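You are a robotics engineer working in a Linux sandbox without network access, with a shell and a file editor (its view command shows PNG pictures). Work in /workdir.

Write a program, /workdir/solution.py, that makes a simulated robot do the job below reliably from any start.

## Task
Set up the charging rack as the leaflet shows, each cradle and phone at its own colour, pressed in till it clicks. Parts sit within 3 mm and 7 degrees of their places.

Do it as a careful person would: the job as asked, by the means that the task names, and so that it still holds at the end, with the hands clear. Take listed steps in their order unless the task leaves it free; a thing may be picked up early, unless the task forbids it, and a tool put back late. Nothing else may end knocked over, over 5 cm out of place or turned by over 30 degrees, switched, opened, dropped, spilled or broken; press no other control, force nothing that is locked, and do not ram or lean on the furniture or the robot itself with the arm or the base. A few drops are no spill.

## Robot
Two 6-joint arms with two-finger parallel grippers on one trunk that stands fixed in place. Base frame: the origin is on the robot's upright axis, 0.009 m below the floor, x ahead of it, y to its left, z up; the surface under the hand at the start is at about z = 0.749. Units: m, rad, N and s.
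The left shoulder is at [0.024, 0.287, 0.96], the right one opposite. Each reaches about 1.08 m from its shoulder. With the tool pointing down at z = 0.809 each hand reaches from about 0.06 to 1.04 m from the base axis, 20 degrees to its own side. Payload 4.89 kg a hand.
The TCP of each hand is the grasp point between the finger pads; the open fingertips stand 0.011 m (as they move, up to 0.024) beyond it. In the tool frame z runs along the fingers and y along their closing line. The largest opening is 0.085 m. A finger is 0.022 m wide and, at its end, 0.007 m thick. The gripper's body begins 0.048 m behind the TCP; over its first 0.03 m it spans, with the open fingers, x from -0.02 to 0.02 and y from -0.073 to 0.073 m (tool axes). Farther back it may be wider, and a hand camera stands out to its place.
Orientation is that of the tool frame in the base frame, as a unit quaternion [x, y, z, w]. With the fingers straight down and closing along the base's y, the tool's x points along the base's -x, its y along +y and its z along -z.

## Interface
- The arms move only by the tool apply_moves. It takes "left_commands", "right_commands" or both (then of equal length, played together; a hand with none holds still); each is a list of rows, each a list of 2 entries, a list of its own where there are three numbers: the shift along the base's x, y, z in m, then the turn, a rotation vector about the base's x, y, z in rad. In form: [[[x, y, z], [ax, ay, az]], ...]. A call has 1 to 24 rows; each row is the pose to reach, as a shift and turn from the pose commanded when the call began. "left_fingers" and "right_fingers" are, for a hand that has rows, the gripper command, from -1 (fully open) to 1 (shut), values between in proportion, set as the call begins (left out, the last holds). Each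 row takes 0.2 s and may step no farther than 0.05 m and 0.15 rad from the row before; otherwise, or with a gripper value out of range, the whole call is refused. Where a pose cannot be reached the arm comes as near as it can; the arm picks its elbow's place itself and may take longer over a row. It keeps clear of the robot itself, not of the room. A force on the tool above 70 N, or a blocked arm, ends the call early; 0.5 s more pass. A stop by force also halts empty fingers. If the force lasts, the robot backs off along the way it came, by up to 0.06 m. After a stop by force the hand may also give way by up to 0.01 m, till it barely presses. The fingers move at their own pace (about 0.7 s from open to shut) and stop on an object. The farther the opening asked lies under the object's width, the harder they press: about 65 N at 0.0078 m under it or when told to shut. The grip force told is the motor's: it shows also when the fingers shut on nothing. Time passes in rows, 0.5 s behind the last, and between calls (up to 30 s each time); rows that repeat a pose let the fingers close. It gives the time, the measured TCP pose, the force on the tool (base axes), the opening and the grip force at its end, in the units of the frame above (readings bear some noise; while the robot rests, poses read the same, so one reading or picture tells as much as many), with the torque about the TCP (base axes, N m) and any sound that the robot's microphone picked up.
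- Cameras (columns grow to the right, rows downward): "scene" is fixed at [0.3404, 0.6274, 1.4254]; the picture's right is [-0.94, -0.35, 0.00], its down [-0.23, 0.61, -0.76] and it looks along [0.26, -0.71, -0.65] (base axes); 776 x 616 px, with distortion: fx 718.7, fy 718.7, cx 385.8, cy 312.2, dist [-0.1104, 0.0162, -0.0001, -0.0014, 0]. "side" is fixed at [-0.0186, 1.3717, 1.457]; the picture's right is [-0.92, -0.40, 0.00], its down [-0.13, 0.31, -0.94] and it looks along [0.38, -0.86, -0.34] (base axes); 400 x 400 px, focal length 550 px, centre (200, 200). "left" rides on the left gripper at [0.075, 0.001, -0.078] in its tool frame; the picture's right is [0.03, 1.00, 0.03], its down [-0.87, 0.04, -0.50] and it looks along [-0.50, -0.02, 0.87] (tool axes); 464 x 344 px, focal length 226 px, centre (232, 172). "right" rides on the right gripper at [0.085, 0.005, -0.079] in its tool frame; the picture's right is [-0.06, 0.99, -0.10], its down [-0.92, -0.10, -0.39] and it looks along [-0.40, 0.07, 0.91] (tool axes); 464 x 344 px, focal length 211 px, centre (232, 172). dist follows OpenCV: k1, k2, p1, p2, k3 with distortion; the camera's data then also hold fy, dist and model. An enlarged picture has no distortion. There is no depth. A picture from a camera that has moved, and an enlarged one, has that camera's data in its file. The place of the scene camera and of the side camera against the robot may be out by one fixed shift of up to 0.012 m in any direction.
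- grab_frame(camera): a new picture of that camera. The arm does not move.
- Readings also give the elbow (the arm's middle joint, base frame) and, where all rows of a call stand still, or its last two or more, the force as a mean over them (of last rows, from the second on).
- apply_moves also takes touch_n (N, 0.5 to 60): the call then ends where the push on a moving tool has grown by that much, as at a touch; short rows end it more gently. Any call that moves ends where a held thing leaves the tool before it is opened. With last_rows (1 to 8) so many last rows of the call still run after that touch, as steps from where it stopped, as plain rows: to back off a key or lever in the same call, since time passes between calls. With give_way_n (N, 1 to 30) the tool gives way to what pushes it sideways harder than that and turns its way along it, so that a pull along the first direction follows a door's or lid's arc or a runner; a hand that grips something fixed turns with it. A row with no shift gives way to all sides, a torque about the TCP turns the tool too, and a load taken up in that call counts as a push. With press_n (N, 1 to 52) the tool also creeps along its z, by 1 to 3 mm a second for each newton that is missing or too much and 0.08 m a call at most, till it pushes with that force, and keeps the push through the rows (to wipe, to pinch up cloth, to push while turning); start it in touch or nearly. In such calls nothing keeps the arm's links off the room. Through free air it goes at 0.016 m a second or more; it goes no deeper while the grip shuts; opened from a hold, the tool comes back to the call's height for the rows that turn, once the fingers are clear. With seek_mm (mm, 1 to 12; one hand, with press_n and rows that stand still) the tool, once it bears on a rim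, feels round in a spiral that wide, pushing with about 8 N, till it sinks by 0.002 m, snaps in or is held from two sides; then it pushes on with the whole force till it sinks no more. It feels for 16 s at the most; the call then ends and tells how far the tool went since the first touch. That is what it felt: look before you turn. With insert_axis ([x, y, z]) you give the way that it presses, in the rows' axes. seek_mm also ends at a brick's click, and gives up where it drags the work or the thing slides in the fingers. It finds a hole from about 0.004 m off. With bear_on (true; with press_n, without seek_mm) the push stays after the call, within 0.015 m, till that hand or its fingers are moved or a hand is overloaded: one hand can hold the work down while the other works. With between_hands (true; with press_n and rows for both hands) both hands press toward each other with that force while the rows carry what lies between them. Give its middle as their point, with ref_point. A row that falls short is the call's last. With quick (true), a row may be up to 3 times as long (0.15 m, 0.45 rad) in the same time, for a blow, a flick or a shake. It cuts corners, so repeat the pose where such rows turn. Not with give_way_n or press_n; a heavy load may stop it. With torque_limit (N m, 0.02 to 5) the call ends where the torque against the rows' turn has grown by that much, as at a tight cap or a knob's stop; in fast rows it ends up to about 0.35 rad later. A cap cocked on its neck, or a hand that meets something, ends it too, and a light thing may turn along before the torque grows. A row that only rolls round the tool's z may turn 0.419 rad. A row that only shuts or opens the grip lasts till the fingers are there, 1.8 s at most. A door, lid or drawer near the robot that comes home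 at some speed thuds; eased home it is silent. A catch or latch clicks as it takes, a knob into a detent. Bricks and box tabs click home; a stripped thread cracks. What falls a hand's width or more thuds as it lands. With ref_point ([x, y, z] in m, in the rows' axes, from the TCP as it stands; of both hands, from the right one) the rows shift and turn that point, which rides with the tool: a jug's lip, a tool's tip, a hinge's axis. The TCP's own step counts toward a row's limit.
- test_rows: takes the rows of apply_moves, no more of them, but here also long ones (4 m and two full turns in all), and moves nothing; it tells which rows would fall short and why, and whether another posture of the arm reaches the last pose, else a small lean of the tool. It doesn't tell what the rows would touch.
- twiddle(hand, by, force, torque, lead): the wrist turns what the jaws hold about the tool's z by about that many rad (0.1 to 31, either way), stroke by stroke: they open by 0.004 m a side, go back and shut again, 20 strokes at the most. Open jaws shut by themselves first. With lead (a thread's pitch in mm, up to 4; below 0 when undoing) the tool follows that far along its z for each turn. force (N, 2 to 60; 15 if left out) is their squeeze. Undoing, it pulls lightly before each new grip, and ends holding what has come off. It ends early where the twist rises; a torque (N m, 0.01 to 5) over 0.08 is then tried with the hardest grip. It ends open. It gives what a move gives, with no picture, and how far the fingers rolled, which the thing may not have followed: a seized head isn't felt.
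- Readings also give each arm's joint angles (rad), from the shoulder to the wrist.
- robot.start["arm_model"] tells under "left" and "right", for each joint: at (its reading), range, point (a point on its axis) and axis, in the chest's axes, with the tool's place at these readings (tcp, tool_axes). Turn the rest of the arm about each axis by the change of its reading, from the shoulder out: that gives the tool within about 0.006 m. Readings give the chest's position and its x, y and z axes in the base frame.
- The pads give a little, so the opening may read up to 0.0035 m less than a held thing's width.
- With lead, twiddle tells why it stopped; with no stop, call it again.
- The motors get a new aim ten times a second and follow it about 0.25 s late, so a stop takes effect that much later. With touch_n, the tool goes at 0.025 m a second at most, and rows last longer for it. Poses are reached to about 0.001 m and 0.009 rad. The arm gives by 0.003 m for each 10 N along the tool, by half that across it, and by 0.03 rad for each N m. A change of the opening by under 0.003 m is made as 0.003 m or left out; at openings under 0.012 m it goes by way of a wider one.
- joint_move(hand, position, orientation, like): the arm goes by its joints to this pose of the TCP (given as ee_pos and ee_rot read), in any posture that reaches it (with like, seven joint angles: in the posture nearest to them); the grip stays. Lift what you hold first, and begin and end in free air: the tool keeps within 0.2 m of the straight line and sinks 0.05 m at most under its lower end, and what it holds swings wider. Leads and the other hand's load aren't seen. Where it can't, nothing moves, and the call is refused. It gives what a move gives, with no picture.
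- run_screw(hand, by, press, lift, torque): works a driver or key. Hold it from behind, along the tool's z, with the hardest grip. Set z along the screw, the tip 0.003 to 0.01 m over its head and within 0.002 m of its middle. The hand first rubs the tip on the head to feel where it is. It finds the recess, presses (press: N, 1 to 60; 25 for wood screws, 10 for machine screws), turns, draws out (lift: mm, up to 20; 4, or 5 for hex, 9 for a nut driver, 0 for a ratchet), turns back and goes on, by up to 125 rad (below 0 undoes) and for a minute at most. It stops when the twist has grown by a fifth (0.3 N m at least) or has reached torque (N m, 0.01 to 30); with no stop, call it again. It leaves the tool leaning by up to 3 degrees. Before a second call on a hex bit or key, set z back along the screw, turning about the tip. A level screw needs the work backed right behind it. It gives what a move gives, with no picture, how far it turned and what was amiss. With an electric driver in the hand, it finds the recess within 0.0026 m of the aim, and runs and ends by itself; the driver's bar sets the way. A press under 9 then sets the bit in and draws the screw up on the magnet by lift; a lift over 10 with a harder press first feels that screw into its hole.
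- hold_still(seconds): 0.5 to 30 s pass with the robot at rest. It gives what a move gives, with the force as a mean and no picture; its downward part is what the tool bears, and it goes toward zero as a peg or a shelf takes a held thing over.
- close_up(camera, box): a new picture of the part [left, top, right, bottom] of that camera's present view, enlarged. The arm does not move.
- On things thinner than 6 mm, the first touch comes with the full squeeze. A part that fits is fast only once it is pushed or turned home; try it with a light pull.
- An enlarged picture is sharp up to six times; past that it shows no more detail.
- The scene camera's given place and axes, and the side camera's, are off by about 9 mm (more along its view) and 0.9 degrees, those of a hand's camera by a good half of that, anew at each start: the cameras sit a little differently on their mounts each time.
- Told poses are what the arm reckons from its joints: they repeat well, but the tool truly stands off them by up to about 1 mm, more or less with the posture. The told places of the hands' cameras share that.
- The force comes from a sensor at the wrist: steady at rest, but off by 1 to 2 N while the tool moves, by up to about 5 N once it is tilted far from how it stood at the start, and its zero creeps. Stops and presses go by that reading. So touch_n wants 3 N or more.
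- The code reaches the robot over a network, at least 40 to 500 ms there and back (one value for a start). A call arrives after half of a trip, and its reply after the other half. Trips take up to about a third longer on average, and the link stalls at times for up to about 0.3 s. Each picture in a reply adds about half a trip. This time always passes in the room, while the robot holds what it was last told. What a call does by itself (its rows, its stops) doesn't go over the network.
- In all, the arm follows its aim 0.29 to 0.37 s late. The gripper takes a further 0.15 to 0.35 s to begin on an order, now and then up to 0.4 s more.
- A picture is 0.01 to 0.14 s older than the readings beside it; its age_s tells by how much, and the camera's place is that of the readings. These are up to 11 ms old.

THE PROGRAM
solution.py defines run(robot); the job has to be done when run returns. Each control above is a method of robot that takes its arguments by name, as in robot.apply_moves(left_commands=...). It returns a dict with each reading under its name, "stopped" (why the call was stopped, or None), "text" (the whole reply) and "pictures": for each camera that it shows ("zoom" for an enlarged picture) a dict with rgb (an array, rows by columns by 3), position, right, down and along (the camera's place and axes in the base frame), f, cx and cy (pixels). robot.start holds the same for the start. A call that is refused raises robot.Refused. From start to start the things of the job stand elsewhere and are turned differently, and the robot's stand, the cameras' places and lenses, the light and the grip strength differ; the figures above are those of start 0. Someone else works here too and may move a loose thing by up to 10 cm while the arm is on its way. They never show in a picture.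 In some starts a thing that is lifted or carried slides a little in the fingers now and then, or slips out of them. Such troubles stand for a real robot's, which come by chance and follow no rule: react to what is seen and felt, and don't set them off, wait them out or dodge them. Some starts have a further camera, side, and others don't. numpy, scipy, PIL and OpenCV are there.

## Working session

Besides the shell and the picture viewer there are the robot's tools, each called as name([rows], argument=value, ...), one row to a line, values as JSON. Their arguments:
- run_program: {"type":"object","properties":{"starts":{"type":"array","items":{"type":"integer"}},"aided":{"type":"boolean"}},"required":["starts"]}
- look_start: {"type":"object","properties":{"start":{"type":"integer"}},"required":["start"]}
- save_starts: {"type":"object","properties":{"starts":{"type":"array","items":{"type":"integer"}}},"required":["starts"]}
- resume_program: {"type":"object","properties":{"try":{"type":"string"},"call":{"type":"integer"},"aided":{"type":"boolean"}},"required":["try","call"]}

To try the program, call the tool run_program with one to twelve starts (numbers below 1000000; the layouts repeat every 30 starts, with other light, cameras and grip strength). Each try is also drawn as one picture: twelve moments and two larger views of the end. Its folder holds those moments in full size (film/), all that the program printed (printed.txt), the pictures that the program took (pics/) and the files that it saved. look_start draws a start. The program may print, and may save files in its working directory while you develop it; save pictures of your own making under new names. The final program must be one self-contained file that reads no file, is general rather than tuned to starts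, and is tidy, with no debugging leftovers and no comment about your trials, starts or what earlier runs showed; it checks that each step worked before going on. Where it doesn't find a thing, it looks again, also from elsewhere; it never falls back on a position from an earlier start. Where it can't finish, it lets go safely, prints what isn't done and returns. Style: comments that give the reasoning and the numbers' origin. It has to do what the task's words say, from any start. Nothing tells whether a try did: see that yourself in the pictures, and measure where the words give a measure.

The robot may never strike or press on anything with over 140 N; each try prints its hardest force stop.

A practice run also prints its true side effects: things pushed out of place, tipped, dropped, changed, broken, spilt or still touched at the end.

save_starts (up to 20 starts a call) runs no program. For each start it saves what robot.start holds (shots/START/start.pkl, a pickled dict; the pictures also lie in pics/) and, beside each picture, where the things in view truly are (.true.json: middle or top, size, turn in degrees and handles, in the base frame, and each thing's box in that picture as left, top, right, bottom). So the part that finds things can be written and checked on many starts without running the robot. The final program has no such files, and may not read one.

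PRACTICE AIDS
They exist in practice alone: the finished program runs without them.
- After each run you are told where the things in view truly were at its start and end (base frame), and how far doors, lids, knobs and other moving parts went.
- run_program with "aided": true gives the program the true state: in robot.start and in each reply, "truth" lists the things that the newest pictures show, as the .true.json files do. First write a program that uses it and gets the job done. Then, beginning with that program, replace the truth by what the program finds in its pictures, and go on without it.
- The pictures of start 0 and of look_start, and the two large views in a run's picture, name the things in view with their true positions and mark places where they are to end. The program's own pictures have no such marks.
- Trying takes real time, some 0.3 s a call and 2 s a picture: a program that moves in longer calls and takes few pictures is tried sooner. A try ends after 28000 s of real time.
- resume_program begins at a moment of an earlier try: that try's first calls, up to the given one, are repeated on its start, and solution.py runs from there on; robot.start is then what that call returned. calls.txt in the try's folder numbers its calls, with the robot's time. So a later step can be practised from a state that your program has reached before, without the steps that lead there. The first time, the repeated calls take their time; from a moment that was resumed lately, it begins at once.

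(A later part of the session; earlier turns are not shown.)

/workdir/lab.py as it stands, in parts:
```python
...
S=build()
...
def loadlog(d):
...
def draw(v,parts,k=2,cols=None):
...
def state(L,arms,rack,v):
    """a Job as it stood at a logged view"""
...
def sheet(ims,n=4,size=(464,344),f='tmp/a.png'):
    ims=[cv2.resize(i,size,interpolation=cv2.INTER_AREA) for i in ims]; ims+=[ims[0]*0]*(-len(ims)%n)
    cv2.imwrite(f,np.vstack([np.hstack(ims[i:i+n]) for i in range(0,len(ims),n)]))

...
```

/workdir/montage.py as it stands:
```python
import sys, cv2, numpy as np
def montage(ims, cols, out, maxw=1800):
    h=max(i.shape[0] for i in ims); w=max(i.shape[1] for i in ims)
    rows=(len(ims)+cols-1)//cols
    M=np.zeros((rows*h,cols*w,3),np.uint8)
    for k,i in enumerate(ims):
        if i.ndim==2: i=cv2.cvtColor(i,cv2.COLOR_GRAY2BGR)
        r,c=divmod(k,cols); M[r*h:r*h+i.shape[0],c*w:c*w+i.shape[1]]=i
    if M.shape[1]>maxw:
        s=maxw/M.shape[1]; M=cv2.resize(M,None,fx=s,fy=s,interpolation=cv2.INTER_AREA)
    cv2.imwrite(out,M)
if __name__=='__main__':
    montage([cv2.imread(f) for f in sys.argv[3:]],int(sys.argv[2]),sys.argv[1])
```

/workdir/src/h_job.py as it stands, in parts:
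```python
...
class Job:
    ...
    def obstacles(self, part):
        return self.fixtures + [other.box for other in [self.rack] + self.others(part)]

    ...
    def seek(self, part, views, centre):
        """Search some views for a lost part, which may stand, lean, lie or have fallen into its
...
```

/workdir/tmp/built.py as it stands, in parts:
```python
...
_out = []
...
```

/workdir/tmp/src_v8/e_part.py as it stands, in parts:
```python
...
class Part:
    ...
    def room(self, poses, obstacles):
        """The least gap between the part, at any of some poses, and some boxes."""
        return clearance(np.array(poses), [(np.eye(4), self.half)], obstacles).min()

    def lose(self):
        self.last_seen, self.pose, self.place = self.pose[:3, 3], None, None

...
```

View /workdir/runs/026_start168/film.png

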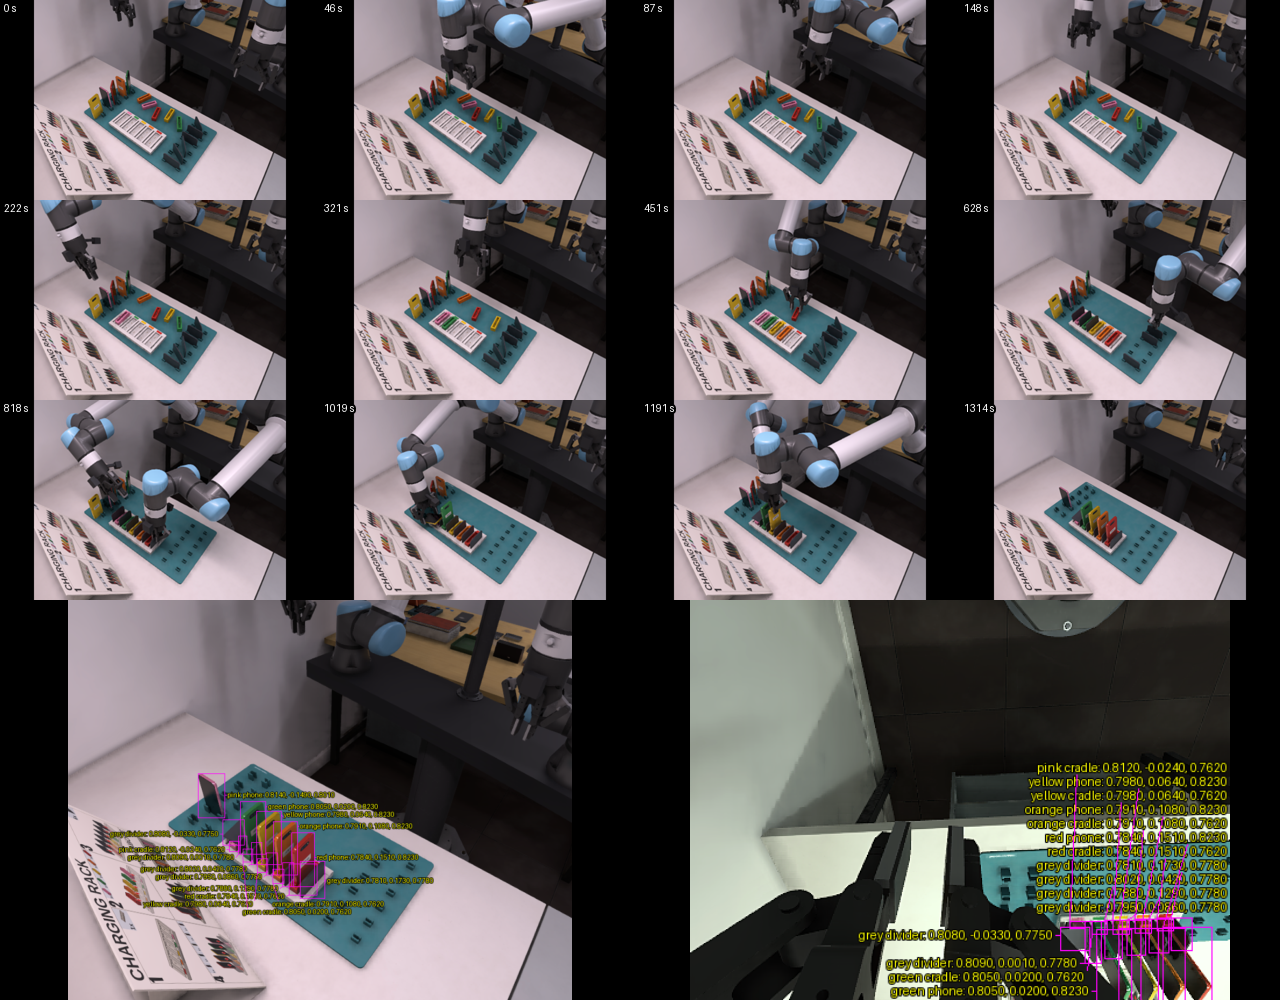

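```bash
cd /workdir && cat src/f_find.py; ls runs/026_start168/film
```

```text
# How far a pose may be out, in the part's own frame: shifts, then turns.
STANDING = np.array([0.002, 0.003, 0.0001, 0.001, 0.001, 0.06])
TUMBLED = np.array([0.003, 0.003, 0.003, 0.08, 0.08, 0.08])
# The least score that counts as found: about half of what a part in plain view scores. For a phone,
# that is one that lies screen up.
FOUND = {'cradle': 0.4, 'divider': 0.25, 'phone': 0.18}


class Match:
    """Fits a part's outline to some views."""

    def __init__(self, part, views, rack, others, mat, screen_up=False):
        """Each view gets a fourth channel: how much it looks like the part. What could be mistaken
        for it is blanked out and, if its pose is roughly known, what stands before its edges."""
        self.part, self.views, self.mat = part, views, mat
        self.images, self.shines = [], []
        floor = mat @ make_pose((TABLE_EDGE - 1, 0, -0.01)), np.array([1, 2, 0.005])
        dark_things = [other.box for other in others if other.kind != 'cradle']
        twins = [other.box for other in others if other.colour == part.colour]
        if part.colour is not None:
            twins.append(rack.label_box(part.colour))
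        for view in views:
            like = view.likeness(part.colour)
            dark_anyway = view.box_mask(dark_things) | view.traced_mask([floor])
            like[dark_anyway if part.colour is None else view.box_mask(twins)] = np.nan
            if part.pose is not None:
                like[self.hidden(view, [other.box for other in [rack] + others])] = np.nan
            self.shines.append(np.float32(like * view.balanced.max(2) + 0.05))
            # All screens look alike, so one counts only where it is expected, and a little less.
            if screen_up or part.shows_screen(view.pose[:3, 3]):
                dark = view.likeness(None)
                like = np.maximum(like, np.where(dark_anyway & (dark > 0.3), np.nan, 0.8 * dark))
            self.images.append(np.float32(np.dstack([view.balanced, like])))

    def hidden(self, view, boxes):
        """The pixels where any of some boxes stands before the outline, give or take 0.005 m."""
        pose, eye, mask = self.part.pose, view.pose[:3, 3], view.box_mask([])
        points, _, length = self.part.outline(pose[None], eye)
        marks = transform(pose, points[length > 0])
        for box in boxes:
            behind = [(make_pose(mark), 0.005) for mark in marks[first_hit(eye, marks, [box]) < 1]]
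            if behind:
                mask |= view.box_mask([box]) & view.box_mask(behind)
        return mask

    def likeness(self, points):
        """For each view, how much the points look like the part."""
        return np.array([view.sample(image[..., 3], points, np.nan)
                         for view, image in zip(self.views, self.images)])

    def score(self, poses, reach=0.002):
        """For each pose, how clearly the pictures change from part to something else along its
        outline, looking so far to either side: about 0 for nothing and 1 at best."""
        total = weight = 0
        for view, image in zip(self.views, self.images):
            points, outward, length = self.part.outline(poses, view.pose[:3, 3])
            inner, outer = (view.sample(image, transform(poses, points + way * outward), np.nan)
                            for way in (-reach, reach))
            change = inner - outer
            contrast = np.tanh(norm(change[..., :3], axis=2) / 0.2)
            total += np.nansum(length * (change[..., 3] + inner[..., 3] * contrast) / 2, 1)
            # What is blanked out counts a quarter as much against a pose as what is out of view.
            weight += (length * np.where(np.isnan(change).sum(2) == 1, 0.25, 1)).sum(1)
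        return total / weight

    def filled(self, pose):
        """Whether the outline's inside looks like the part too, glare and stickers allowed for. A
        mere dark line can score as well as a plate that is seen edge on."""
        inside = np.concatenate([image[view.box_mask([(pose, self.part.half)]), 3]
                                 for view, image in zip(self.views, self.images)])
        return np.nansum(inside - 0.35) > 0

    def climb(self, poses, spread):
        """The best pose near any of many guesses: all climb a little, and ever fewer further."""
        scores = self.score(poses)
        for keep in (200, 100, 50, 25, 12, 6):
            poses = poses[np.argsort(-scores)[:keep]]
            sizes = np.linspace(0, 1, 800 // keep)[:, None] ** 0.5 * spread
            tries = poses[:, None] @ nudge(RANDOM.normal(0, sizes))
            scores = self.score(tries.reshape(-1, 4, 4)).reshape(len(poses), -1)
            poses, scores = tries[np.arange(len(poses)), scores.argmax(1)], scores.max(1)
        return poses[scores.argmax()]

    def edge_offsets(self, view, image, pose, reach):
        """For each piece of the outline: how it moves outward with the pose, how far out the
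        picture shows it, and how much that counts. Hues mix at an edge, so they are read 3 px off."""
        eye = view.pose[:3, 3]
        points, outward, length = (value[0] for value in self.part.outline(pose[None], eye))
        pixel = outward[:, None] * norm(pose[:3, 3] - eye) / min(view.focal, 600)
        offsets = np.linspace(-reach, reach, 41)
        spots = points[:, None] + offsets[:, None] * outward[:, None]
        inner, before, behind, outer = (view.sample(image, transform(pose, spots + k * pixel), np.nan)
                                        for k in (-3, -1, 1, 3))
        clear = np.nan_to_num(np.clip(inner[..., 3] - 0.7 * outer[..., 3], 0, 1))
        contrast = np.nan_to_num(norm((before - behind)[..., :3], axis=2))
        pieces, best = np.arange(len(points)), (clear * contrast).argmax(1)
        counts = length * (clear * np.tanh(contrast / 0.1))[pieces, best] * (0 < best) * (best < 40)
        return np.hstack([outward, np.cross(points, outward)]), offsets[best], counts

    def settle(self, pose, guess, spread):
        """Fit a pose that is within about 2 mm to the edges, by robust least squares. It is drawn
        to the guess as the spread says. Each view as a whole may be 0.0004 m out, and each 0.04 m
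        of edge another 0.00025 m."""
        count = len(self.views)
        prior = np.diag(1 / np.append(spread, [0.0004] * 3 * count))
        for reach in (0.003, 0.002, 0.0015):
            moves, offsets, counts = zip(*(self.edge_offsets(view, image, pose, reach)
                                           for view, image in zip(self.views, self.images)))
            slopes = np.hstack([np.vstack(moves), block_diag(*(move[:, :3] for move in moves))])
            offsets, counts = np.concatenate(offsets), np.concatenate(counts) / 0.04
            back = inv(pose) @ guess
            drawn = prior @ np.r_[back[:3, 3], turn_between(np.eye(4), back), np.zeros(3 * count)]
            step = np.zeros(len(prior))
            for tolerance in np.geomspace(reach, 0.0005, 6):
                misses = (offsets - slopes @ step) / tolerance
                weights = np.sqrt(counts / (1 + misses ** 2)) / 0.00025
                step = np.linalg.lstsq(np.vstack([weights[:, None] * slopes, prior]),
                                       np.append(weights * offsets, drawn), rcond=None)[0]
            pose = pose @ nudge(step[:6])
        return self.score(pose[None], 0.0015)[0], pose

    def refine(self, guess, spread):
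        """The best score and pose near a guess. A shadow's edge can be worth 0.04 more than the
        true one beside it, so it takes twice that to leave the edges nearest to the guess."""
        rough = self.climb(guess @ nudge(RANDOM.normal(size=(500, 6)) * spread), spread / 4)
        near, far = self.settle(guess, guess, spread), self.settle(rough, guess, spread)
        jump = not is_near(near[1], far[1], 0.003)
        return far if far[0] > near[0] + 0.08 * jump else near

    def at_rest(self, guess):
        """The best score and pose of a fallen part. Views from afar tell its tilt and height only
        roughly, so it is taken to lie square on the mat unless a leaning pose fits clearly better."""
        score, pose = self.refine(guess, TUMBLED)
        axis = np.abs(pose[2, :3]).argmax()
        upright, up = np.arange(3) == axis, np.sign(pose[2, axis]) * pose[:3, axis]
        square = make_pose((*pose[:2, 3], self.mat[2, 3] + self.part.half[axis]),
                           turn(swing(up, UP)) @ pose[:3, :3])
        spread = np.append(np.where(upright, 0.001, 0.003), np.where(upright, 0.06, 0.001))
        square_score, square = self.refine(square, spread)
        if square_score > score - 0.03:
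            score, pose = square_score, square
        sunk = self.mat[2, 3] - box_corners(pose, self.part.half)[:, 2].min()
        return score, shifted(pose, max(sunk, 0) * UP)

    def way_round(self, pose):
        """Of the poses with the same box, the one that the pictures bear out. It takes clear signs
        to call another side its top."""
        flips = self.part.flips
        poses, merit = pose @ flips, 0.15 * flips[:, 2, 2] + 0.002 * flips[:, 0, 0]
        if self.part.kind == 'divider':  # its cut corners are worth 0.02 to 0.1 of score
            merit += 8 * self.score(poses, 0.001)
        else:
            plain, dark, normal, factor = self.part.marks
            for view, shine in zip(self.views, self.shines):
                eyes = (view.pose[:3, 3] - poses[:, None, :3, 3]) @ poses[:, :3, :3]
                shows = ramp(unit(eyes - plain) @ normal, 0.1, 0.6)
                ratio = np.divide(*(view.sample(shine, transform(poses, points), np.nan)
                                    for points in (plain, dark)))
                # A mark that ought to show and doesn't counts against its pose.
                merit += np.nansum(shows * (ramp(ratio, 1, factor) - 0.35), 1) / len(plain)
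        return poses[merit.argmax()]

    def search(self, centre, standing):
        """The best pose anywhere within 0.2 m of a spot on the mat. Guesses pin a point of the
        part's edges to a spot that looks like the part from all sides."""
        marks, height = self.part.edges[0], self.part.half[2]
        if standing:
            pins = marks[marks[:, 2] > marks[:, 2].max() - 0.0005] * (0, 1, 1)
            low = high = height + pins[0, 2]
            axes = turn(RANDOM.uniform(0, np.pi, (8000, 1)) * UP)
        else:
            pins, low, high = marks, 0, 0.08
            axes = Rotation.random(30000, RANDOM).as_matrix()
        spots = centre + RANDOM.uniform((-0.2, -0.2, low), (0.2, 0.2, high), (400, 400, 3))
        votes = np.nansum(self.likeness(spots) - 0.5, 0)
        # The leaflet's drawings have the parts' colours, so the search ends before it.
        votes[transform(inv(self.mat), spots)[..., 0] > LEAFLET_EDGE] = -len(self.views)
        spots = RANDOM.choice(spots[votes >= votes.max() - 0.3 * abs(votes.max())], len(axes))
        poses = make_pose(spots - (axes @ RANDOM.choice(pins, len(axes))[..., None])[..., 0], axes)
        poses = poses[poses[:, 2, 3] - np.abs(poses[:, 2, :3]) @ self.part.half > centre[2] - 0.012]
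        like = self.likeness(transform(poses, marks[::len(marks) // 14]))
        votes = np.nan_to_num(like, nan=0.5).mean((0, 2))
        spread = STANDING if standing else TUMBLED
        rough = self.climb(poses[np.argsort(-votes)[:1500]], spread)
        return self.settle(rough, rough, spread)[1]


00_0s.png
01_46s.png
02_87s.png
03_148s.png
04_222s.png
05_321s.png
06_451s.png
07_628s.png
08_818s.png
09_1019s.png
10_1191s.png
11_1314s.png
```

```bash
cd /workdir && cat lab.py t41.py t44.py; cat src/g_plan.py
```

```text
import os,pickle,glob,numpy as np,cv2,types,sys
from montage import montage
def build():
    src=''.join(open(f).read() for f in sorted(glob.glob(os.environ.get('SRC','/workdir/src')+'/*.py')))+open('/workdir/dev_common.py').read()
    open('/workdir/tmp/built.py','w').write(src)
    m=types.ModuleType('S'); exec(compile(src,'/workdir/tmp/built.py','exec'),m.__dict__); return m
S=build()
np.set_printoptions(precision=3,suppress=True,linewidth=200)
class FakeRobot:
    def __init__(s,start): s.start=start
def loadlog(d):
    L=pickle.load(open(d+'/log.pkl','rb'))
    r=FakeRobot(L['start'])
    arms={n:S.Arm(r,n) for n in ('left','right')}
    arms['left'].partner,arms['right'].partner=arms['right'],arms['left']
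    for n in arms:
        if L.get('err'): arms[n].mount_error=L['err'][n]
    views=[]
    for e in L['log']:
        if e['cam'] not in arms: continue
        a=arms[e['cam']]
        for b in arms.values(): b.reading=e['reading']
        v=S.View(a,e['pic']); v.tag=e['tag']; v.truth=e['truth']; v.extra=e['extra']; v.reading=e['reading']; views.append(v)
    rack=None
    if L.get('rack'):
        rack=S.Rack(np.eye(4),0.048*L['rack'][1]); rack.pose=L['rack'][0]
        for a in arms.values():
            if 'colours' in L: a.white,a.hues=L['colours'][a.name]; continue
            mine=[v for v in views if v.arm is a]
            for v in mine: v.zoom=abs(v.focal-a.lens['f'])>1
            F=[rack.measure(v) for v in mine if v.tag=='cal' and v.zoom]
            a.white=np.median([x[2] for f in F for x in f.values()],0)
            a.hues=S.chroma(np.array([np.median([f[b][1]/f[b][2] for f in F if b in f],0) for b in range(5)]))
            def teal(vs):
                px=np.concatenate([v.rgb[::4,::4].reshape(-1,3) for v in vs]); return np.median(px[(px[:,1:].min(1)>1.3*px[:,0])&(px[:,1]>40)],0)
            full=[v for v in mine if not v.zoom]
            if full:   # old logs: give whole frames the close-ups' cast
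                g=teal([v for v in mine if v.zoom])/teal(full)
                for v in full: v.rgb=v.rgb*np.float32(g/g[1])
    return L,arms,views,rack
def layout(d):
    from util import load
    s=int(d.split('start')[1])
    L,arms,views,rack=loadlog(d)
    st,T=load(s)
    return L,arms,views,rack,S.true_parts(T,rack.scale)
DIRS=sorted(glob.glob('runs/010_start*'),key=lambda d:int(d.split('start')[1]))+['runs/009_start3']
def bgr(v,g=260): return np.uint8(np.clip(v.balanced,0,None)**0.75*g*0.9).clip(0,255)[...,::-1].copy() if 0 else np.uint8(np.clip(np.clip(v.balanced,0,None)**0.75*g*0.9,0,255))[...,::-1].copy()
def draw(v,parts,k=2,cols=None):
    im=cv2.resize(bgr(v),None,fx=k,fy=k,interpolation=cv2.INTER_CUBIC)
    for i,p in enumerate(parts):
        m,r,a,b=p.edges; ray=m-S.transform(np.linalg.inv(p.pose),v.pose[:3,3])
        on=(ray*a).sum(1)*(ray*b).sum(1)<0; o=S.unit(np.cross(r,ray)); o*=np.sign((o*(a+b)).sum(1))[:,None]
        for q,w in zip((m+p.bevel*o)[on],r[on]):
            e=(v.project(S.transform(p.pose,[q-w/4,q+w/4]))+0.5)*k-0.5
            if np.abs(e).max()<5000: cv2.line(im,tuple(np.int32(e[0]*16)),tuple(np.int32(e[1]*16)),cols[i] if cols else (0,255,255),1,cv2.LINE_AA,4)
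    return im
def drawbox(im,v,box,k,col=(0,255,255)):
    c=(v.project(S.box_corners(*box))+0.5)*k-0.5
    if np.abs(c).max()>5000: return
    for i in range(8):
        for b in (1,2,4):
            if not i&b: cv2.line(im,tuple(np.int32(c[i]*16)),tuple(np.int32(c[i|b]*16)),col,1,cv2.LINE_AA,4)
def state(L,arms,rack,v):
    """a Job as it stood at a logged view"""
    j=S.Job(FakeRobot(L['start'])); j.left,j.right=arms['left'],arms['right']; e=v.extra
    j.mat=rack.pose.copy(); j.rack=S.Rack(np.eye(4),0.048*rack.scale); j.rack.pose=e['rack'].copy()
    j.parts=mkparts(e,rack)
    for p,x in zip(j.parts,e['places']): p.place=x; p.latched=x is not None and p.kind!='divider'
    for a in arms.values(): a.reading=v.reading
    if e['arm']: j.grasp=S.Grasp(j.parts[e['part']],arms[e['arm']],e['hold'])
    return j
def sheet(ims,n=4,size=(464,344),f='tmp/a.png'):
    ims=[cv2.resize(i,size,interpolation=cv2.INTER_AREA) for i in ims]; ims+=[ims[0]*0]*(-len(ims)%n)
    cv2.imwrite(f,np.vstack([np.hstack(ims[i:i+n]) for i in range(0,len(ims),n)]))

def mkparts(e,rack):
    P=[S.Part(k,c,rack.scale) for k,c,p in e['parts']]
    for q,(k,c,p) in zip(P,e['parts']): q.pose=p
    return P
# every logged survey with a lost phone: seek it again, against the truth
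from lab import *
from numpy.linalg import inv,norm
import time
KIND=sys.argv[1]; S.FOUND[KIND]*=float(os.environ.get('F',1))
def one(d):
    L,arms,views,rack=loadlog(d); out=[]
    idx=[i for i,v in enumerate(views) if v.tag=='look_round/survey'][::7]
    names={}
    for v in views:
        if v.tag.startswith('look_again'):
            for k,c,p in v.extra['parts']:
                for t in v.truth:
                    if p is not None and c is not None and norm(t['centre']-p[:3,3])<0.003: names.setdefault(c,t['name'].split()[0])
    for i in idx:
        V=views[i:i+7]; j=state(L,arms,rack,V[0]); c=V[0].extra['centre']; c=np.append(c[:2],j.mat[2,3])
        for p in reversed(j.parts):
            if p.pose is not None or p.kind!=KIND: continue
            S._out.clear(); t0=time.time(); j.seek(p,V,c)
            T=[t for v in V for t in v.truth if t['name']=='%s %s'%(names.get(p.colour,'grey'),p.kind)]
            sc=S._out[-1].split('[')[0].split()[-1]
            if not T: out.append('%s %4.0f not in view, score %s'%(d[5:],V[0].reading['t'],sc)); continue
            t=min(T,key=lambda t:norm(t['centre']-(c if p.pose is None else p.pose[:3,3])))
            s='%s %4.0f %s off %3.0f tilt %3d'%(d[5:],V[0].reading['t'],sc,1000*norm((t['centre']-c)[:2]),t['tilt'])
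            if p.pose is not None: s+=' | tilt %3.0f screen %+.1f err %.1f'%(np.degrees(np.arccos(np.clip(p.pose[2,2],-1,1))),p.pose[2,0],1000*norm(t['centre']-p.pose[:3,3]))
            out.append(s+(' fill %.2f'%j.match(p,V).filled(p.pose) if p.pose is not None else ''))
    return out
if __name__=='__main__':
    cv2.setNumThreads(1)
    from multiprocessing import Pool
    with Pool(2) as P:
        for r in P.imap(one,sorted(sum((glob.glob('runs/'+a) for a in sys.argv[2:]),[]))):
            for l in r: print(l,flush=True)
from lab import *
L,arms,views,rack=loadlog('runs/023_start65')
v=views[-1]
j=state(L,arms,rack,v)
for p in j.parts:
    if p.place is None and p.pose is not None:
        print(p,'seat',j.free_seat(p))
        O=j.obstacles(p)
        for axis in range(3):
            if 2*p.half[axis]>0.081 or abs(p.pose[2,axis])>0.72: continue
            holds,hc=S.holds_across(p,p.pose,axis)
            for arm in arms.values():
                hand=S.Grasp(p,arm,holds[0]).hand; t=p.pose@holds; c=S.strain(arm,t,O); ok=np.isfinite(c)
                t=t[ok]
                if not len(t): print('  ',axis,arm.name,'unreachable'); continue
                gap=np.min([S.clearance(S.shifted(t,o*S.way_out(t)),hand(0.003),O) for o in (0,.025,.05,.08)],0)
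                print('  ',axis,arm.name,len(holds),ok.sum(),'best gap %.1f'%(gap.max()*1000),(gap>0.0015).sum())
        G=j.grasps(p,p.pose,[])
        print('   routes',[S.carry_route(g,j.first_stop(g),O) is not None for g in G])
# ---------------------------------------------------------------------------------- planning

# How deep the fingers should go: as far as the pads (0.038 m long) and the filled rack allow.
GRIP_DEPTH = {'cradle': 0.012, 'divider': 0.026, 'phone': 0.030}
LEAST_GAP = 0.0015    # parts are found to about 0.0007 m, and the tool gets there to 0.0005 m
WIDTH_SLACK = 0.0025  # the opening reads within 0.001 m of a held width; the thinnest is 0.004 m
# The play between each open finger and the part: within the rack, and in free air.
RELEASE_PLAY, TAKING_PLAY = 0.004, 0.008
TILTS = np.radians([0, 15, -15, 30, -30, 45, -45])  # of the hand, about its closing line
HOVER = 0.032  # over the seated pose; it leaves 0.02 m under a phone


class Grasp:
    """How an arm holds a part. The hold is the tool's pose in the part's frame, and the goal the
    seated pose to which this hold can bring the part, if any."""

    def __init__(self, part, arm, hold, play=TAKING_PLAY, goal=None, cost=0):
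        self.part, self.arm, self.hold = part, arm, hold
        self.play, self.goal, self.cost = play, goal, cost
        self.route = None
        self.axis = np.abs(hold[:3, 1]).argmax()  # of the part, along the closing line
        self.width = 2 * part.half[self.axis]

    def opening(self, play):
        return min(self.width + 2 * play, FULL_OPENING)

    def hand(self, play):
        return self.arm.boxes(self.opening(play), self.width)

    @property
    def load(self):
        return self.hand(0) + [(inv(self.hold), self.part.half)]

    @property
    def pinching(self):
        """Whether the fingertips have only a plate's thickness to hold on to."""
        return self.part.kind != 'cradle' and abs(self.hold[0, 2]) > 0.7

    def close(self):
        """0.009 m under the width gives the full force. A pinched plate could shoot out under
        that, so it gets about half, and by steps, as the tips stretch out towards the mat."""
        for play in (0.0015, 0, -0.0016) if self.pinching else (-0.0045,):
            self.arm.grip(self.opening(play))

    def release(self, shift):
        self.arm.grip(self.opening(RELEASE_PLAY))
        self.arm.back_off(shift)

    @property
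    def holding(self):
        return abs(self.arm.opening - self.width) < WIDTH_SLACK

    @property
    def held_pose(self):
        return self.arm.tool @ inv(self.hold)

    @property
    def spread(self):
        """How far the held part may be off: it can slide along the pads and turn about their
        closing line. Edges, unlike the wide faces, can also rock on the pads."""
        closing = np.arange(3) == self.axis
        return np.append(np.where(closing, 0.0003, 0.004),
                         np.where(closing, 0.04, 0.03 if self.axis else 0.004))


def holds_across(part, pose, axis):
    """Tool poses in the part's frame that come from above and close along one of its axes, each
    with a cost that grows as it leaves the best hold: square, in the middle and at full depth."""
    closing, holds, costs = np.eye(3)[axis], [], []
    for down in SIDES:
        if down @ closing or pose[2, :3] @ down > -0.35:
            continue
        along = np.cross(closing, down)
        height, length = np.abs(down) @ part.half, np.abs(along) @ part.half
        if height > 0.008:
            depths = GRIP_DEPTH[part.kind] * np.array([1, 0.7, 0.45])
        else:  # it lies flat: past its underside if there is room, else just short of it
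            depths = 2 * height + np.array([0.006, 0.002, -0.0008, -0.0018])
        for flip, tilt, offset, corner_depth in itertools.product(
                (1, -1), TILTS, (0, 0.2, -0.2, 0.4, -0.4, 0.6, -0.6), depths):
            fingers = np.cos(tilt) * down + np.sin(tilt) * along
            depth = corner_depth - HALF_PAD * abs(np.sin(tilt))  # a tilted pad's corner goes deeper
            if depth > 0.0015:
                tips = (depth - height) * down + (offset * length + depth / 2 * np.tan(tilt)) * along
                axes = np.column_stack([np.cross(flip * closing, fingers), flip * closing, fingers])
                holds.append(make_pose(tips - tip_reach(2 * part.half[axis]) * fingers, axes))
                costs.append(4 * tilt ** 2 + 2.5 * abs(offset) + 3 * (1 - corner_depth / depths[0]))
    return np.array(holds), np.array(costs)


def shortfall(value, enough):
    """0 where a value is enough, rising to 1 where it is nothing."""
    return np.clip(1 - value / enough, 0, None)


def way_out(tool):
    """The way that open fingers leave a part by: along their pads, and as steeply up as may be."""
    return unit(UP - tool[..., 2, 1:2] * tool[..., :3, 1])


def strain(arm, tools, obstacles):
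    """A cost that is infinite unless the arm gets to these poses from 0.04 m above."""
    raised = shifted(tools, 0.04 * UP)
    posture = arm.posture(raised)
    possible = (arm.reaches(tools) & arm.reaches(raised, 0.003) & (tools[:, 2, 2] < -0.6)
                & (arm.wrist_room(tools, obstacles) > 0.005))
    return np.where(possible, 1.5 * shortfall(posture.slack, 0.04) + 0.1 * np.abs(posture.roll), np.inf)


def seating_cost(arm, hand, tools, obstacles):
    """The cost of letting a part go at these tool poses. From the robot's side, the hand's camera
    sees the labels best."""
    cost = strain(arm, tools, obstacles) + 0.5 * tools[:, 0, 0]
    usable = np.flatnonzero(np.isfinite(cost))
    cost[usable[clearance(tools[usable], hand(RELEASE_PLAY), obstacles) < LEAST_GAP]] = np.inf
    return cost


def grasps_for(part, pose, goals, arms, obstacles):
    """The cheapest grasps, one for each arm, closing line and opening, that are clear and within
    reach at the part's pose and, if there are goals, at one of them. The first arm is preferred."""
    grasps = []
    for axis in range(3):
        if 2 * part.half[axis] > FULL_OPENING - 0.004 or abs(pose[2, axis]) > 0.72:
            continue
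        holds, hold_costs = holds_across(part, pose, axis)
        for rank, arm in enumerate(arms):
            hand = Grasp(part, arm, holds[0]).hand
            seating = np.array([seating_cost(arm, hand, goal @ holds, obstacles) for goal in goals])
            # Wide faces square a part up between the pads; its ends do that less well.
            costs = (hold_costs + strain(arm, pose @ holds, obstacles) + rank + 1.5 * (axis == 1)
                     + (seating.min(0) if goals else 0))
            usable = np.flatnonzero(np.isfinite(costs))
            tools = pose @ holds[usable]
            for play in (0.005, 0.003):
                gap = np.min([clearance(shifted(tools, out * way_out(tools)), hand(play), obstacles)
                              for out in (0, 0.025, 0.05, 0.08)], 0)
                if (gap > LEAST_GAP).any():
                    cost = costs[usable] + 3 * shortfall(gap, 0.006) + 2 * shortfall(play, 0.005)
                    best = np.where(gap > LEAST_GAP, cost, np.inf).argmin()
                    goal = goals[seating[:, usable[best]].argmin()] if goals else None
                    grasps.append(Grasp(part, arm, holds[usable[best]], play, goal, cost[best]))
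    return grasps


def carry_route(grasp, end, obstacles):
    """Waypoints that lift a part and bring the tool to a pose, as low as leaves 0.02 m of room
    (the part may slide down in the fingers). Where the arm is too short to go over things, the
    part leaves its row, or enters the rack, sideways. Failing all, the roomiest route, or None."""
    arm, load, start = grasp.arm, grasp.load, grasp.part.pose @ grasp.hold
    sideways = [0.08 * turn(angle * UP)[:, 0] for angle in np.arange(8) * np.pi / 4]
    lifted = shifted(start, 0.035 * UP)
    from_front = -0.09 * np.sign(end[0, 0]) * unit(end[:3, 0] * (1, 1, 0))
    heights = end[2, 3] + 0.015 * np.arange(-15, 15)
    best_room, best_route = 0.006, None
    for exit_way, entry_way in itertools.product([None] + sideways, (None, from_front)):
        leave = [] if exit_way is None else [lifted, shifted(lifted, exit_way)]
        enter = [end] if entry_way is None else [shifted(end, entry_way), end]
        for height in heights[heights >= min(lifted[2, 3], end[2, 3])]:
            level = [shifted(p, (height - p[2, 3]) * UP) for p in (([start] + leave)[-1], enter[0])]
            route = leave + level + enter
            route = [p for p, before in zip(route, [start] + route) if norm(p - before) > 1e-6]
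            if not arm.reaches(np.array(route), 0.003).all():
                break
            legs = [arm.between(*ends, np.linspace(0, 1, 30))
                    for ends in (leave or level, level, (enter[0], end))]
            exit_room, room, entry_room = (clearance(leg, load, obstacles).min() for leg in legs)
            # A straight slide past neighbours needs only a quarter of the room; so does the wrist.
            room = min(room, 4 * min(exit_room, entry_room, arm.wrist_room(legs[1], obstacles).min()))
            if room > 0.02:
                return route
            if room > best_room:
                best_room, best_route = room, route
    return best_route


def fingertip_pose(arm, spots, closings, opening, obstacles):
    """The best tool pose that has the fingertips on the first of some spots and is clear at all of
    them, or None. Where the hand has to lean, it is the tips' lower corner that goes there."""
    tools = []
    for line, flip, tilt in itertools.product(closings, (1, -1), TILTS):
        fingers = turn(tilt * line) @ -UP
        across = np.cross(flip * line, fingers)
        tips = spots[0] + HALF_PAD * np.sign(across[2].round(3)) * across
        tools.append(make_pose(tips - tip_reach(opening) * fingers,
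                               np.column_stack([across, flip * line, fingers])))
    tools = np.array(tools)
    cost = 8 * tools[:, 2, 2] + 0.2 * norm(turn_between(arm.tool, tools), axis=1)
    for there in (shifted(tools, spot - spots[0]) for spot in spots):
        cost += strain(arm, there, obstacles)
        cost[clearance(there, arm.boxes(opening), obstacles) < LEAST_GAP] = np.inf
    return tools[cost.argmin()] if np.isfinite(cost).any() else None


def passing_grasps(part, arm):
    """Grasps in free air that go 0.02 m over the middle of one of the part's sides: square ones
    first, then, on its wide faces, slanted ones."""
    grasps = []
    for tilt, axes in itertools.product((0, 0.5, -0.5), QUARTER_TURNS):
        _, half_width, height = part.half @ np.abs(axes)
        if half_width + TAKING_PLAY < FULL_OPENING / 2 and (axes[0, 1] or not tilt):
            tips = make_pose((0.02 - height) * axes[:, 2], axes @ turn([0, tilt, 0]))
            grasps.append(Grasp(part, arm, tips @ make_pose(-tip_reach(2 * half_width) * UP)))
    return grasps


def meeting_pose(centre, given, taken):
    """The part's pose for a hand-over, at which each hand leans in from its own side. None unless
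    both reach it and fit on the part at once, coming from 60 to 125 degrees apart."""
    def frame(down, across):
        return np.column_stack([down, across, np.cross(down, across)])

    first, second = given.hold[:3, 2], taken.hold[:3, 2]
    if not -0.58 < first @ second < 0.51:
        return None
    giving_hand = [(given.hold @ pose, half) for pose, half in given.hand(RELEASE_PLAY)]
    if clearance(taken.hold[None], taken.hand(TAKING_PLAY), giving_hand)[0] < 0.004:
        return None
    axes = frame(-UP, (0, -given.arm.side, 0)) @ frame(unit(first + second), unit(first - second)).T
    for yaw in (0, -0.3, 0.3):  # takes a wrist away from its stop
        pose = make_pose(centre, turn(yaw * UP) @ axes)
        if given.arm.reaches(pose @ given.hold) and taken.arm.reaches(pose @ taken.hold):
            return pose
    return None


def next_grasp(centre, grasp, finals):
    """The other hand's grasp that begins the shortest chain of hand-overs to a final grasp."""
    def can_pass(given, taken):
        return given.arm is not taken.arm and meeting_pose(centre, given, taken) is not None

    spare = passing_grasps(grasp.part, grasp.arm) + passing_grasps(grasp.part, grasp.arm.partner)
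    front = finals
    while front:
        for taken in front:
            if can_pass(grasp, taken):
                return taken
        front = [given for given in spare if any(can_pass(given, taken) for taken in front)]
        spare = [given for given in spare if given not in front]
    raise Trouble('the hands cannot pass it on')
```

```bash
cd /workdir && export OMP_NUM_THREADS=1 && cat > t47.py <<'E'
from lab import *
from numpy.linalg import inv,norm
L,arms,views,rack=loadlog('runs/026_start168')
idx=[i for i,v in enumerate(views) if v.tag=='look_round/survey'][::7]
for i in idx[-2:]:
    V=views[i:i+7]; print(V[0].reading['t'],[(t['centre'],t['tilt'],t['yaw']) for t in V[0].truth if t['name']=='grey divider' and t['tilt']>3])
j=state(L,arms,rack,V[0])
p=[p for p in j.parts if p.kind=='divider' and p.place==0][0]
e=views[i+7].extra['parts'][j.parts.index(p)][2]; print(e)
p.pose=e; p.place=None
print('room',p.room([e],[j.rack.box]),p.room([e],j.obstacles(p)))
sheet([draw(v,[p]) for v in V],n=3,size=(620,460))
E
python3 t47.py
```

```text
935.1 [([0.808, 0.002, 0.78], 10, 99.0), ([0.808, -0.024, 0.78], 64, -81.0)]
973.3 [([0.808, 0.002, 0.78], 10, 99.0), ([0.808, -0.024, 0.78], 64, -81.0)]
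[[ 0.011 -0.167  0.986  0.798]
 [-0.113  0.979  0.167 -0.015]
 [-0.993 -0.114 -0.009  0.763]
 [ 0.     0.     0.     1.   ]]
room -0.00021449657143496684 -0.014441869738686818
```

View /workdir/tmp/a.png

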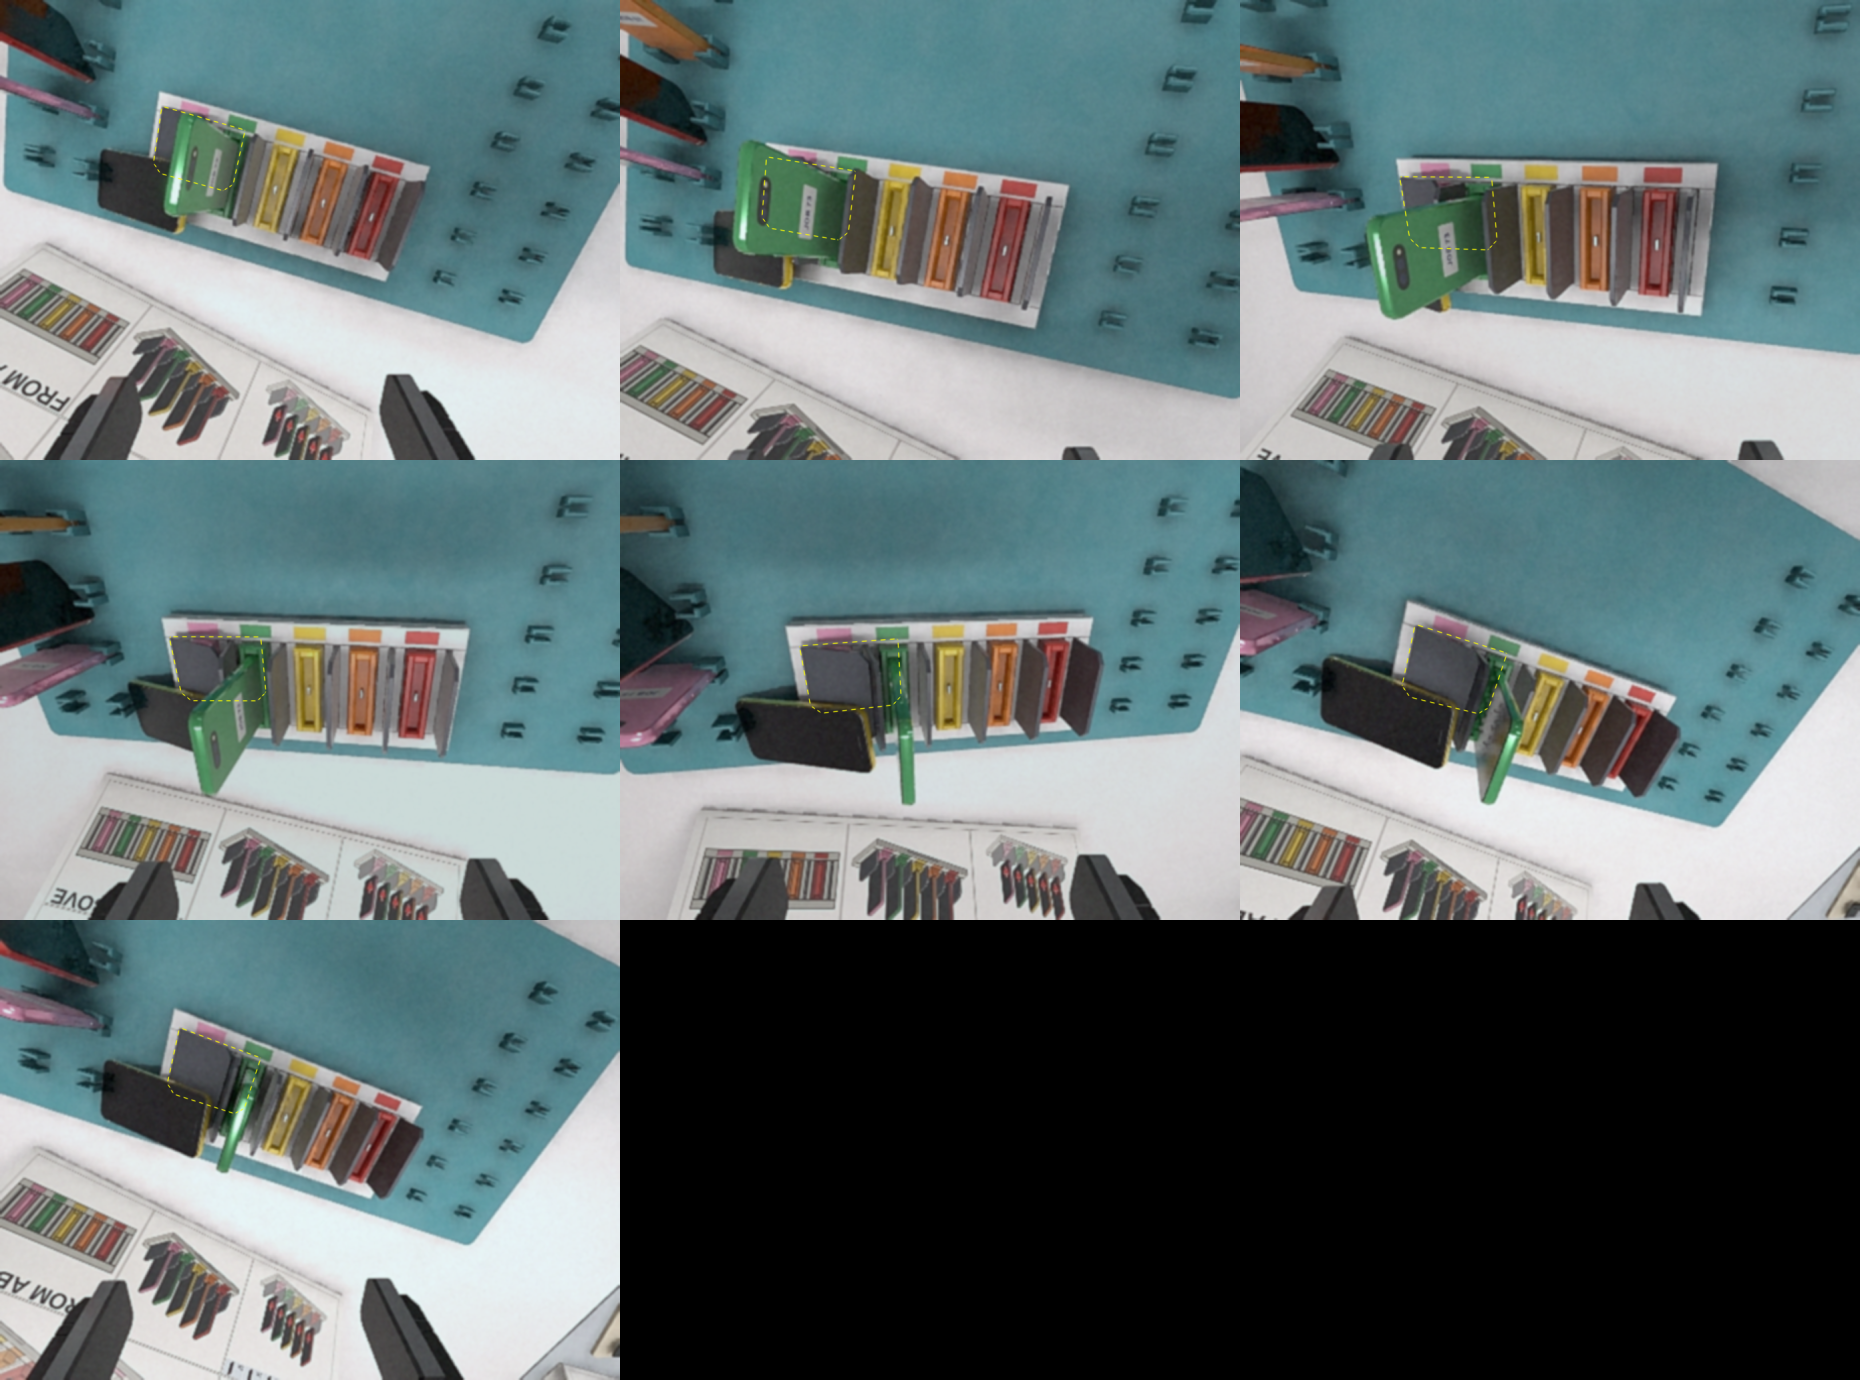

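```bash
cd /workdir && grep -H "review divider [0-9]" runs/0{18,19,2}*/debug.txt | awk '{s=$(NF-2); d=$(NF-1); a=$NF; if (s<0.25) {n++; if (d>3 || a>6) print}} END {print n}'; cat t42.py; cat src/e_part.py
```

```text
runs/026_start154/debug.txt:  review divider 0 0.22 4.4 7.0
runs/026_start154/debug.txt:  review divider 0 0.19 4.3 5.2
runs/026_start164/debug.txt:  review divider 1 0.19 3.2 3.1
runs/026_start168/debug.txt:  review divider 1 0.16 5.0 5.7
178
# seated dividers in logged rack surveys: score and offset of the free fit
from lab import *
from numpy.linalg import inv,norm
def one(d):
    L,arms,views,rack=loadlog(d); out=[]
    idx=[i for i,v in enumerate(views) if v.tag=='look_round/survey'][::7]
    for i in idx:
        V=views[i:i+7]; j=state(L,arms,rack,V[0]); c=V[0].extra['centre']
        if norm(c[:2]-j.rack.pose[:2,3])>0.003: continue
        j.follow_rack(*V); n=sum(p.kind=='phone' and p.place is not None for p in j.parts)
        for p in j.parts:
            if p.kind=='divider' and p.place is not None:
                s,pose=j.match(p,V).refine(p.pose,S.TUMBLED/2); e=inv(p.pose)@pose
                out.append((d[5:],n,p.place,s,*(e[:3,3]*1000),*np.degrees(S.turn_between(np.eye(4),e))))
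    return out
if __name__=='__main__':
    cv2.setNumThreads(1)
    from multiprocessing import Pool
    np.set_printoptions(precision=2)
    with Pool(2) as P: R=sum(P.map(one,sorted(sum((glob.glob('runs/'+a) for a in sys.argv[1:]),[]))),[])
    A=np.array([r[1:] for r in R]); print(len(A),'min score',np.sort(A[:,2])[:8])
    for r,a in zip(R,A):
        if a[2]>0.2 and (norm(a[3:6])>3 or norm(a[6:])>4): print(r[0],a)
# --------------------------------------------------------------------------------- the parts

MOST_TROUBLES = 8  # after so many, a part is given up


class Part:
    """A cradle, divider or phone. Its colour is the index of the bay whose label it matches."""

    def __init__(self, kind, colour, scale):
        self.kind, self.colour, self.scale = kind, colour, scale
        self.half = scale * np.array(PART_SIZE[kind]) / 2
        self.bevel = BEVEL[kind]
        self.clicks = kind != 'divider'
        self.pose = None
        self.last_seen = None  # where to look for it while its pose is None
        self.place = None      # its seat's index, once it sits there
        self.latched = False
        self.troubles = self.doubts = 0

    def __str__(self):
        if self.colour is None:
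            return self.kind
        return '%s for bay %d from the right' % (self.kind, self.colour + 1)

    @property
    def box(self):
        return self.pose, self.half

    @property
    def done(self):
        return self.latched if self.clicks else self.place is not None

    @property
    def fallen(self):
        return self.pose[2, 2] < 0.99

    @property
    def waiting(self):
        return self.pose is not None and self.place is None and self.troubles < MOST_TROUBLES

    def room(self, poses, obstacles):
        """The least gap between the part, at any of some poses, and some boxes."""
        return clearance(np.array(poses), [(np.eye(4), self.half)], obstacles).min()

    def lose(self):
        self.last_seen, self.pose, self.place = self.pose[:3, 3], None, None

    def shows_screen(self, eye):
        """Whether it is a phone whose screen an eye sees at more than a grazing angle."""
        return (self.kind == 'phone' and self.pose is not None
                and unit(transform(inv(self.pose), eye))[0] > 0.15)

    @property
    def flips(self):
        """The turns that leave its box as it is."""
        same = np.isclose(np.abs(QUARTER_TURNS) @ self.half, self.half).all(1)
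        return make_pose(0, QUARTER_TURNS[same])

    @property
    def marks(self):
        """What tells those turns apart on a cradle or a phone: points in its plain colour, a darker
        point for each, the normal of their face, and by what factor they differ at least."""
        x, _, z = np.array(PART_SIZE[self.kind]) / 2
        if self.kind == 'cradle':  # the rim and the pocket
            pairs = [((0.0085 * side, y, z), (0.001 * side, y, z))
                     for side in (-1, 1) for y in np.linspace(-0.027, 0.027, 6)]
            return *self.scale * np.swapaxes(pairs, 0, 1), UP, 1.3
        # The back against the camera on it, and against what is beside it.
        pairs = [((-x, y, 0.038), (-x, y, 0.051)) for y in np.linspace(-0.006, 0.009, 6)]
        pairs += [((-x, 0.022 * side, height), (-x, 0.05 * side, height))
                  for side in (-1, 1) for height in (-0.045, -0.02, 0.02, 0.045)]
        return *self.scale * np.swapaxes(pairs, 0, 1), np.array([-1, 0, 0]), 4.5

    def edges(self):
        """The edges of the prism that is left inside the bevel, in pieces of up to 0.008 m: each
        piece's middle, its run, and the normals of the two faces that meet there."""
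        x, y, z = self.half - self.bevel
        if self.kind == 'cradle':
            profile = [(y, z), (-y, z), (-y, -z), (y, -z)]
        elif self.kind == 'divider':
            cut = self.scale * DIVIDER_CUT
            profile = [(y, z - cut), (y - cut, z), (cut - y, z), (-y, z - cut), (-y, -z), (y, -z)]
        else:
            radius = self.scale * PHONE_CORNER - self.bevel
            angles = np.radians(np.add.outer([0, 90, 180, 270], [1, 30, 60, 89]).ravel())
            outward = np.column_stack([np.cos(angles), np.sin(angles)])
            profile = np.sign(outward) * (y - radius, z - radius) + radius * outward
        corners, across = np.insert(profile, 0, 0, axis=1), np.array([1.0, 0, 0])
        sides = np.roll(corners, -1, axis=0) - corners
        normals = unit(np.cross(sides, across))
        edges = []
        for k, corner in enumerate(corners):
            edges += [(corner + x * face, sides[k], face, normals[k]) for face in (across, -across)]
            edges.append((corner - x * across, 2 * x * across, normals[k - 1], normals[k]))
        pieces = [(start + (k + 0.5) * run / count, run / count, first, second)
                  for start, run, first, second in edges
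                  for count in [int(norm(run) / 0.008) + 1] for k in range(count)]
        return np.array(pieces).swapaxes(0, 1)

    def outline(self, poses, eye):
        """The outline as an eye sees it at each of many poses, in the part's frame: each piece's
        middle, the way outward, and its length across the line of sight (0 if it isn't on the
        outline, which it is where one of its faces looks at the eye and one away)."""
        middles, runs, first, second = self.edges
        rays = unit(middles - (eye - poses[:, None, :3, 3]) @ poses[:, :3, :3])
        on_outline = (rays * first).sum(2) * (rays * second).sum(2) < 0
        used = on_outline.any(0)
        outward = np.cross(runs[used], rays[:, used])
        length = norm(outward, axis=2) + 1e-12
        outward *= (np.sign((outward * (first + second)[used]).sum(2)) / length)[..., None]
        points = middles[used] + (self.bevel - LOOKS_SMALLER) * outward
        return points, outward, length * on_outline[:, used]
```

```bash
cd /workdir && export OMP_NUM_THREADS=1 && cat sub.py && cat > t48.py <<'E'
from lab import *
from numpy.linalg import inv,norm
L,arms,views,rack=loadlog('runs/026_start168')
idx=[i for i,v in enumerate(views) if v.tag=='look_round/survey'][::7]
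for i in idx[-2:]:
  V=views[i:i+7]
  for k in range(3):
    j=state(L,arms,rack,views[idx[-1]])
    p=[p for p in j.parts if p.kind=='divider' and p.place==0][0]; p.lose()
    c=V[0].extra['centre']; c=np.append(c[:2],j.mat[2,3])
    S._out.clear(); j.seek(p,V,c); print(S._out)
E
python3 t48.py
```

```text
def sub(p,a,b):
    p='/workdir/src/'+p if not p.startswith(('dev','/')) else p
    s=open(p).read(); assert a in s,(p,a); open(p,'w').write(s.replace(a,b,1))
def cut(p,a,b,new):
    p='/workdir/src/'+p if not p.startswith(('dev','/')) else p
    s=open(p).read(); i=s.index(a); j=s.index(b,i+1); open(p,'w').write(s[:i]+new+s[j:])
['  fits [24, 49, 2]', '  search divider 0.49 [806.963 -25.426 773.864] [-89.888   0.394 -43.818]']
['  fits [23, 47, 2]', '  search divider 0.47 [802.126 -24.355 785.708] [-71.304  68.693 -14.038]']
['  fits [26, 52, 2]', '  search divider 0.52 [807.175 -25.575 774.861] [89.438  2.148 44.68 ]']
['  fits [7, 37, -1]', '  search divider 0.37 [805.278 -24.281 759.208] [-94.06    0.661 -33.944]']
['  fits [24, 40, -1]', '  search divider 0.40 [799.716 -21.021 765.034] [-78.415 -61.69    6.734]']
['  fits [6, 37, -1]', '  search divider 0.37 [805.281 -24.466 758.563] [-94.374   4.519 -32.758]']
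```

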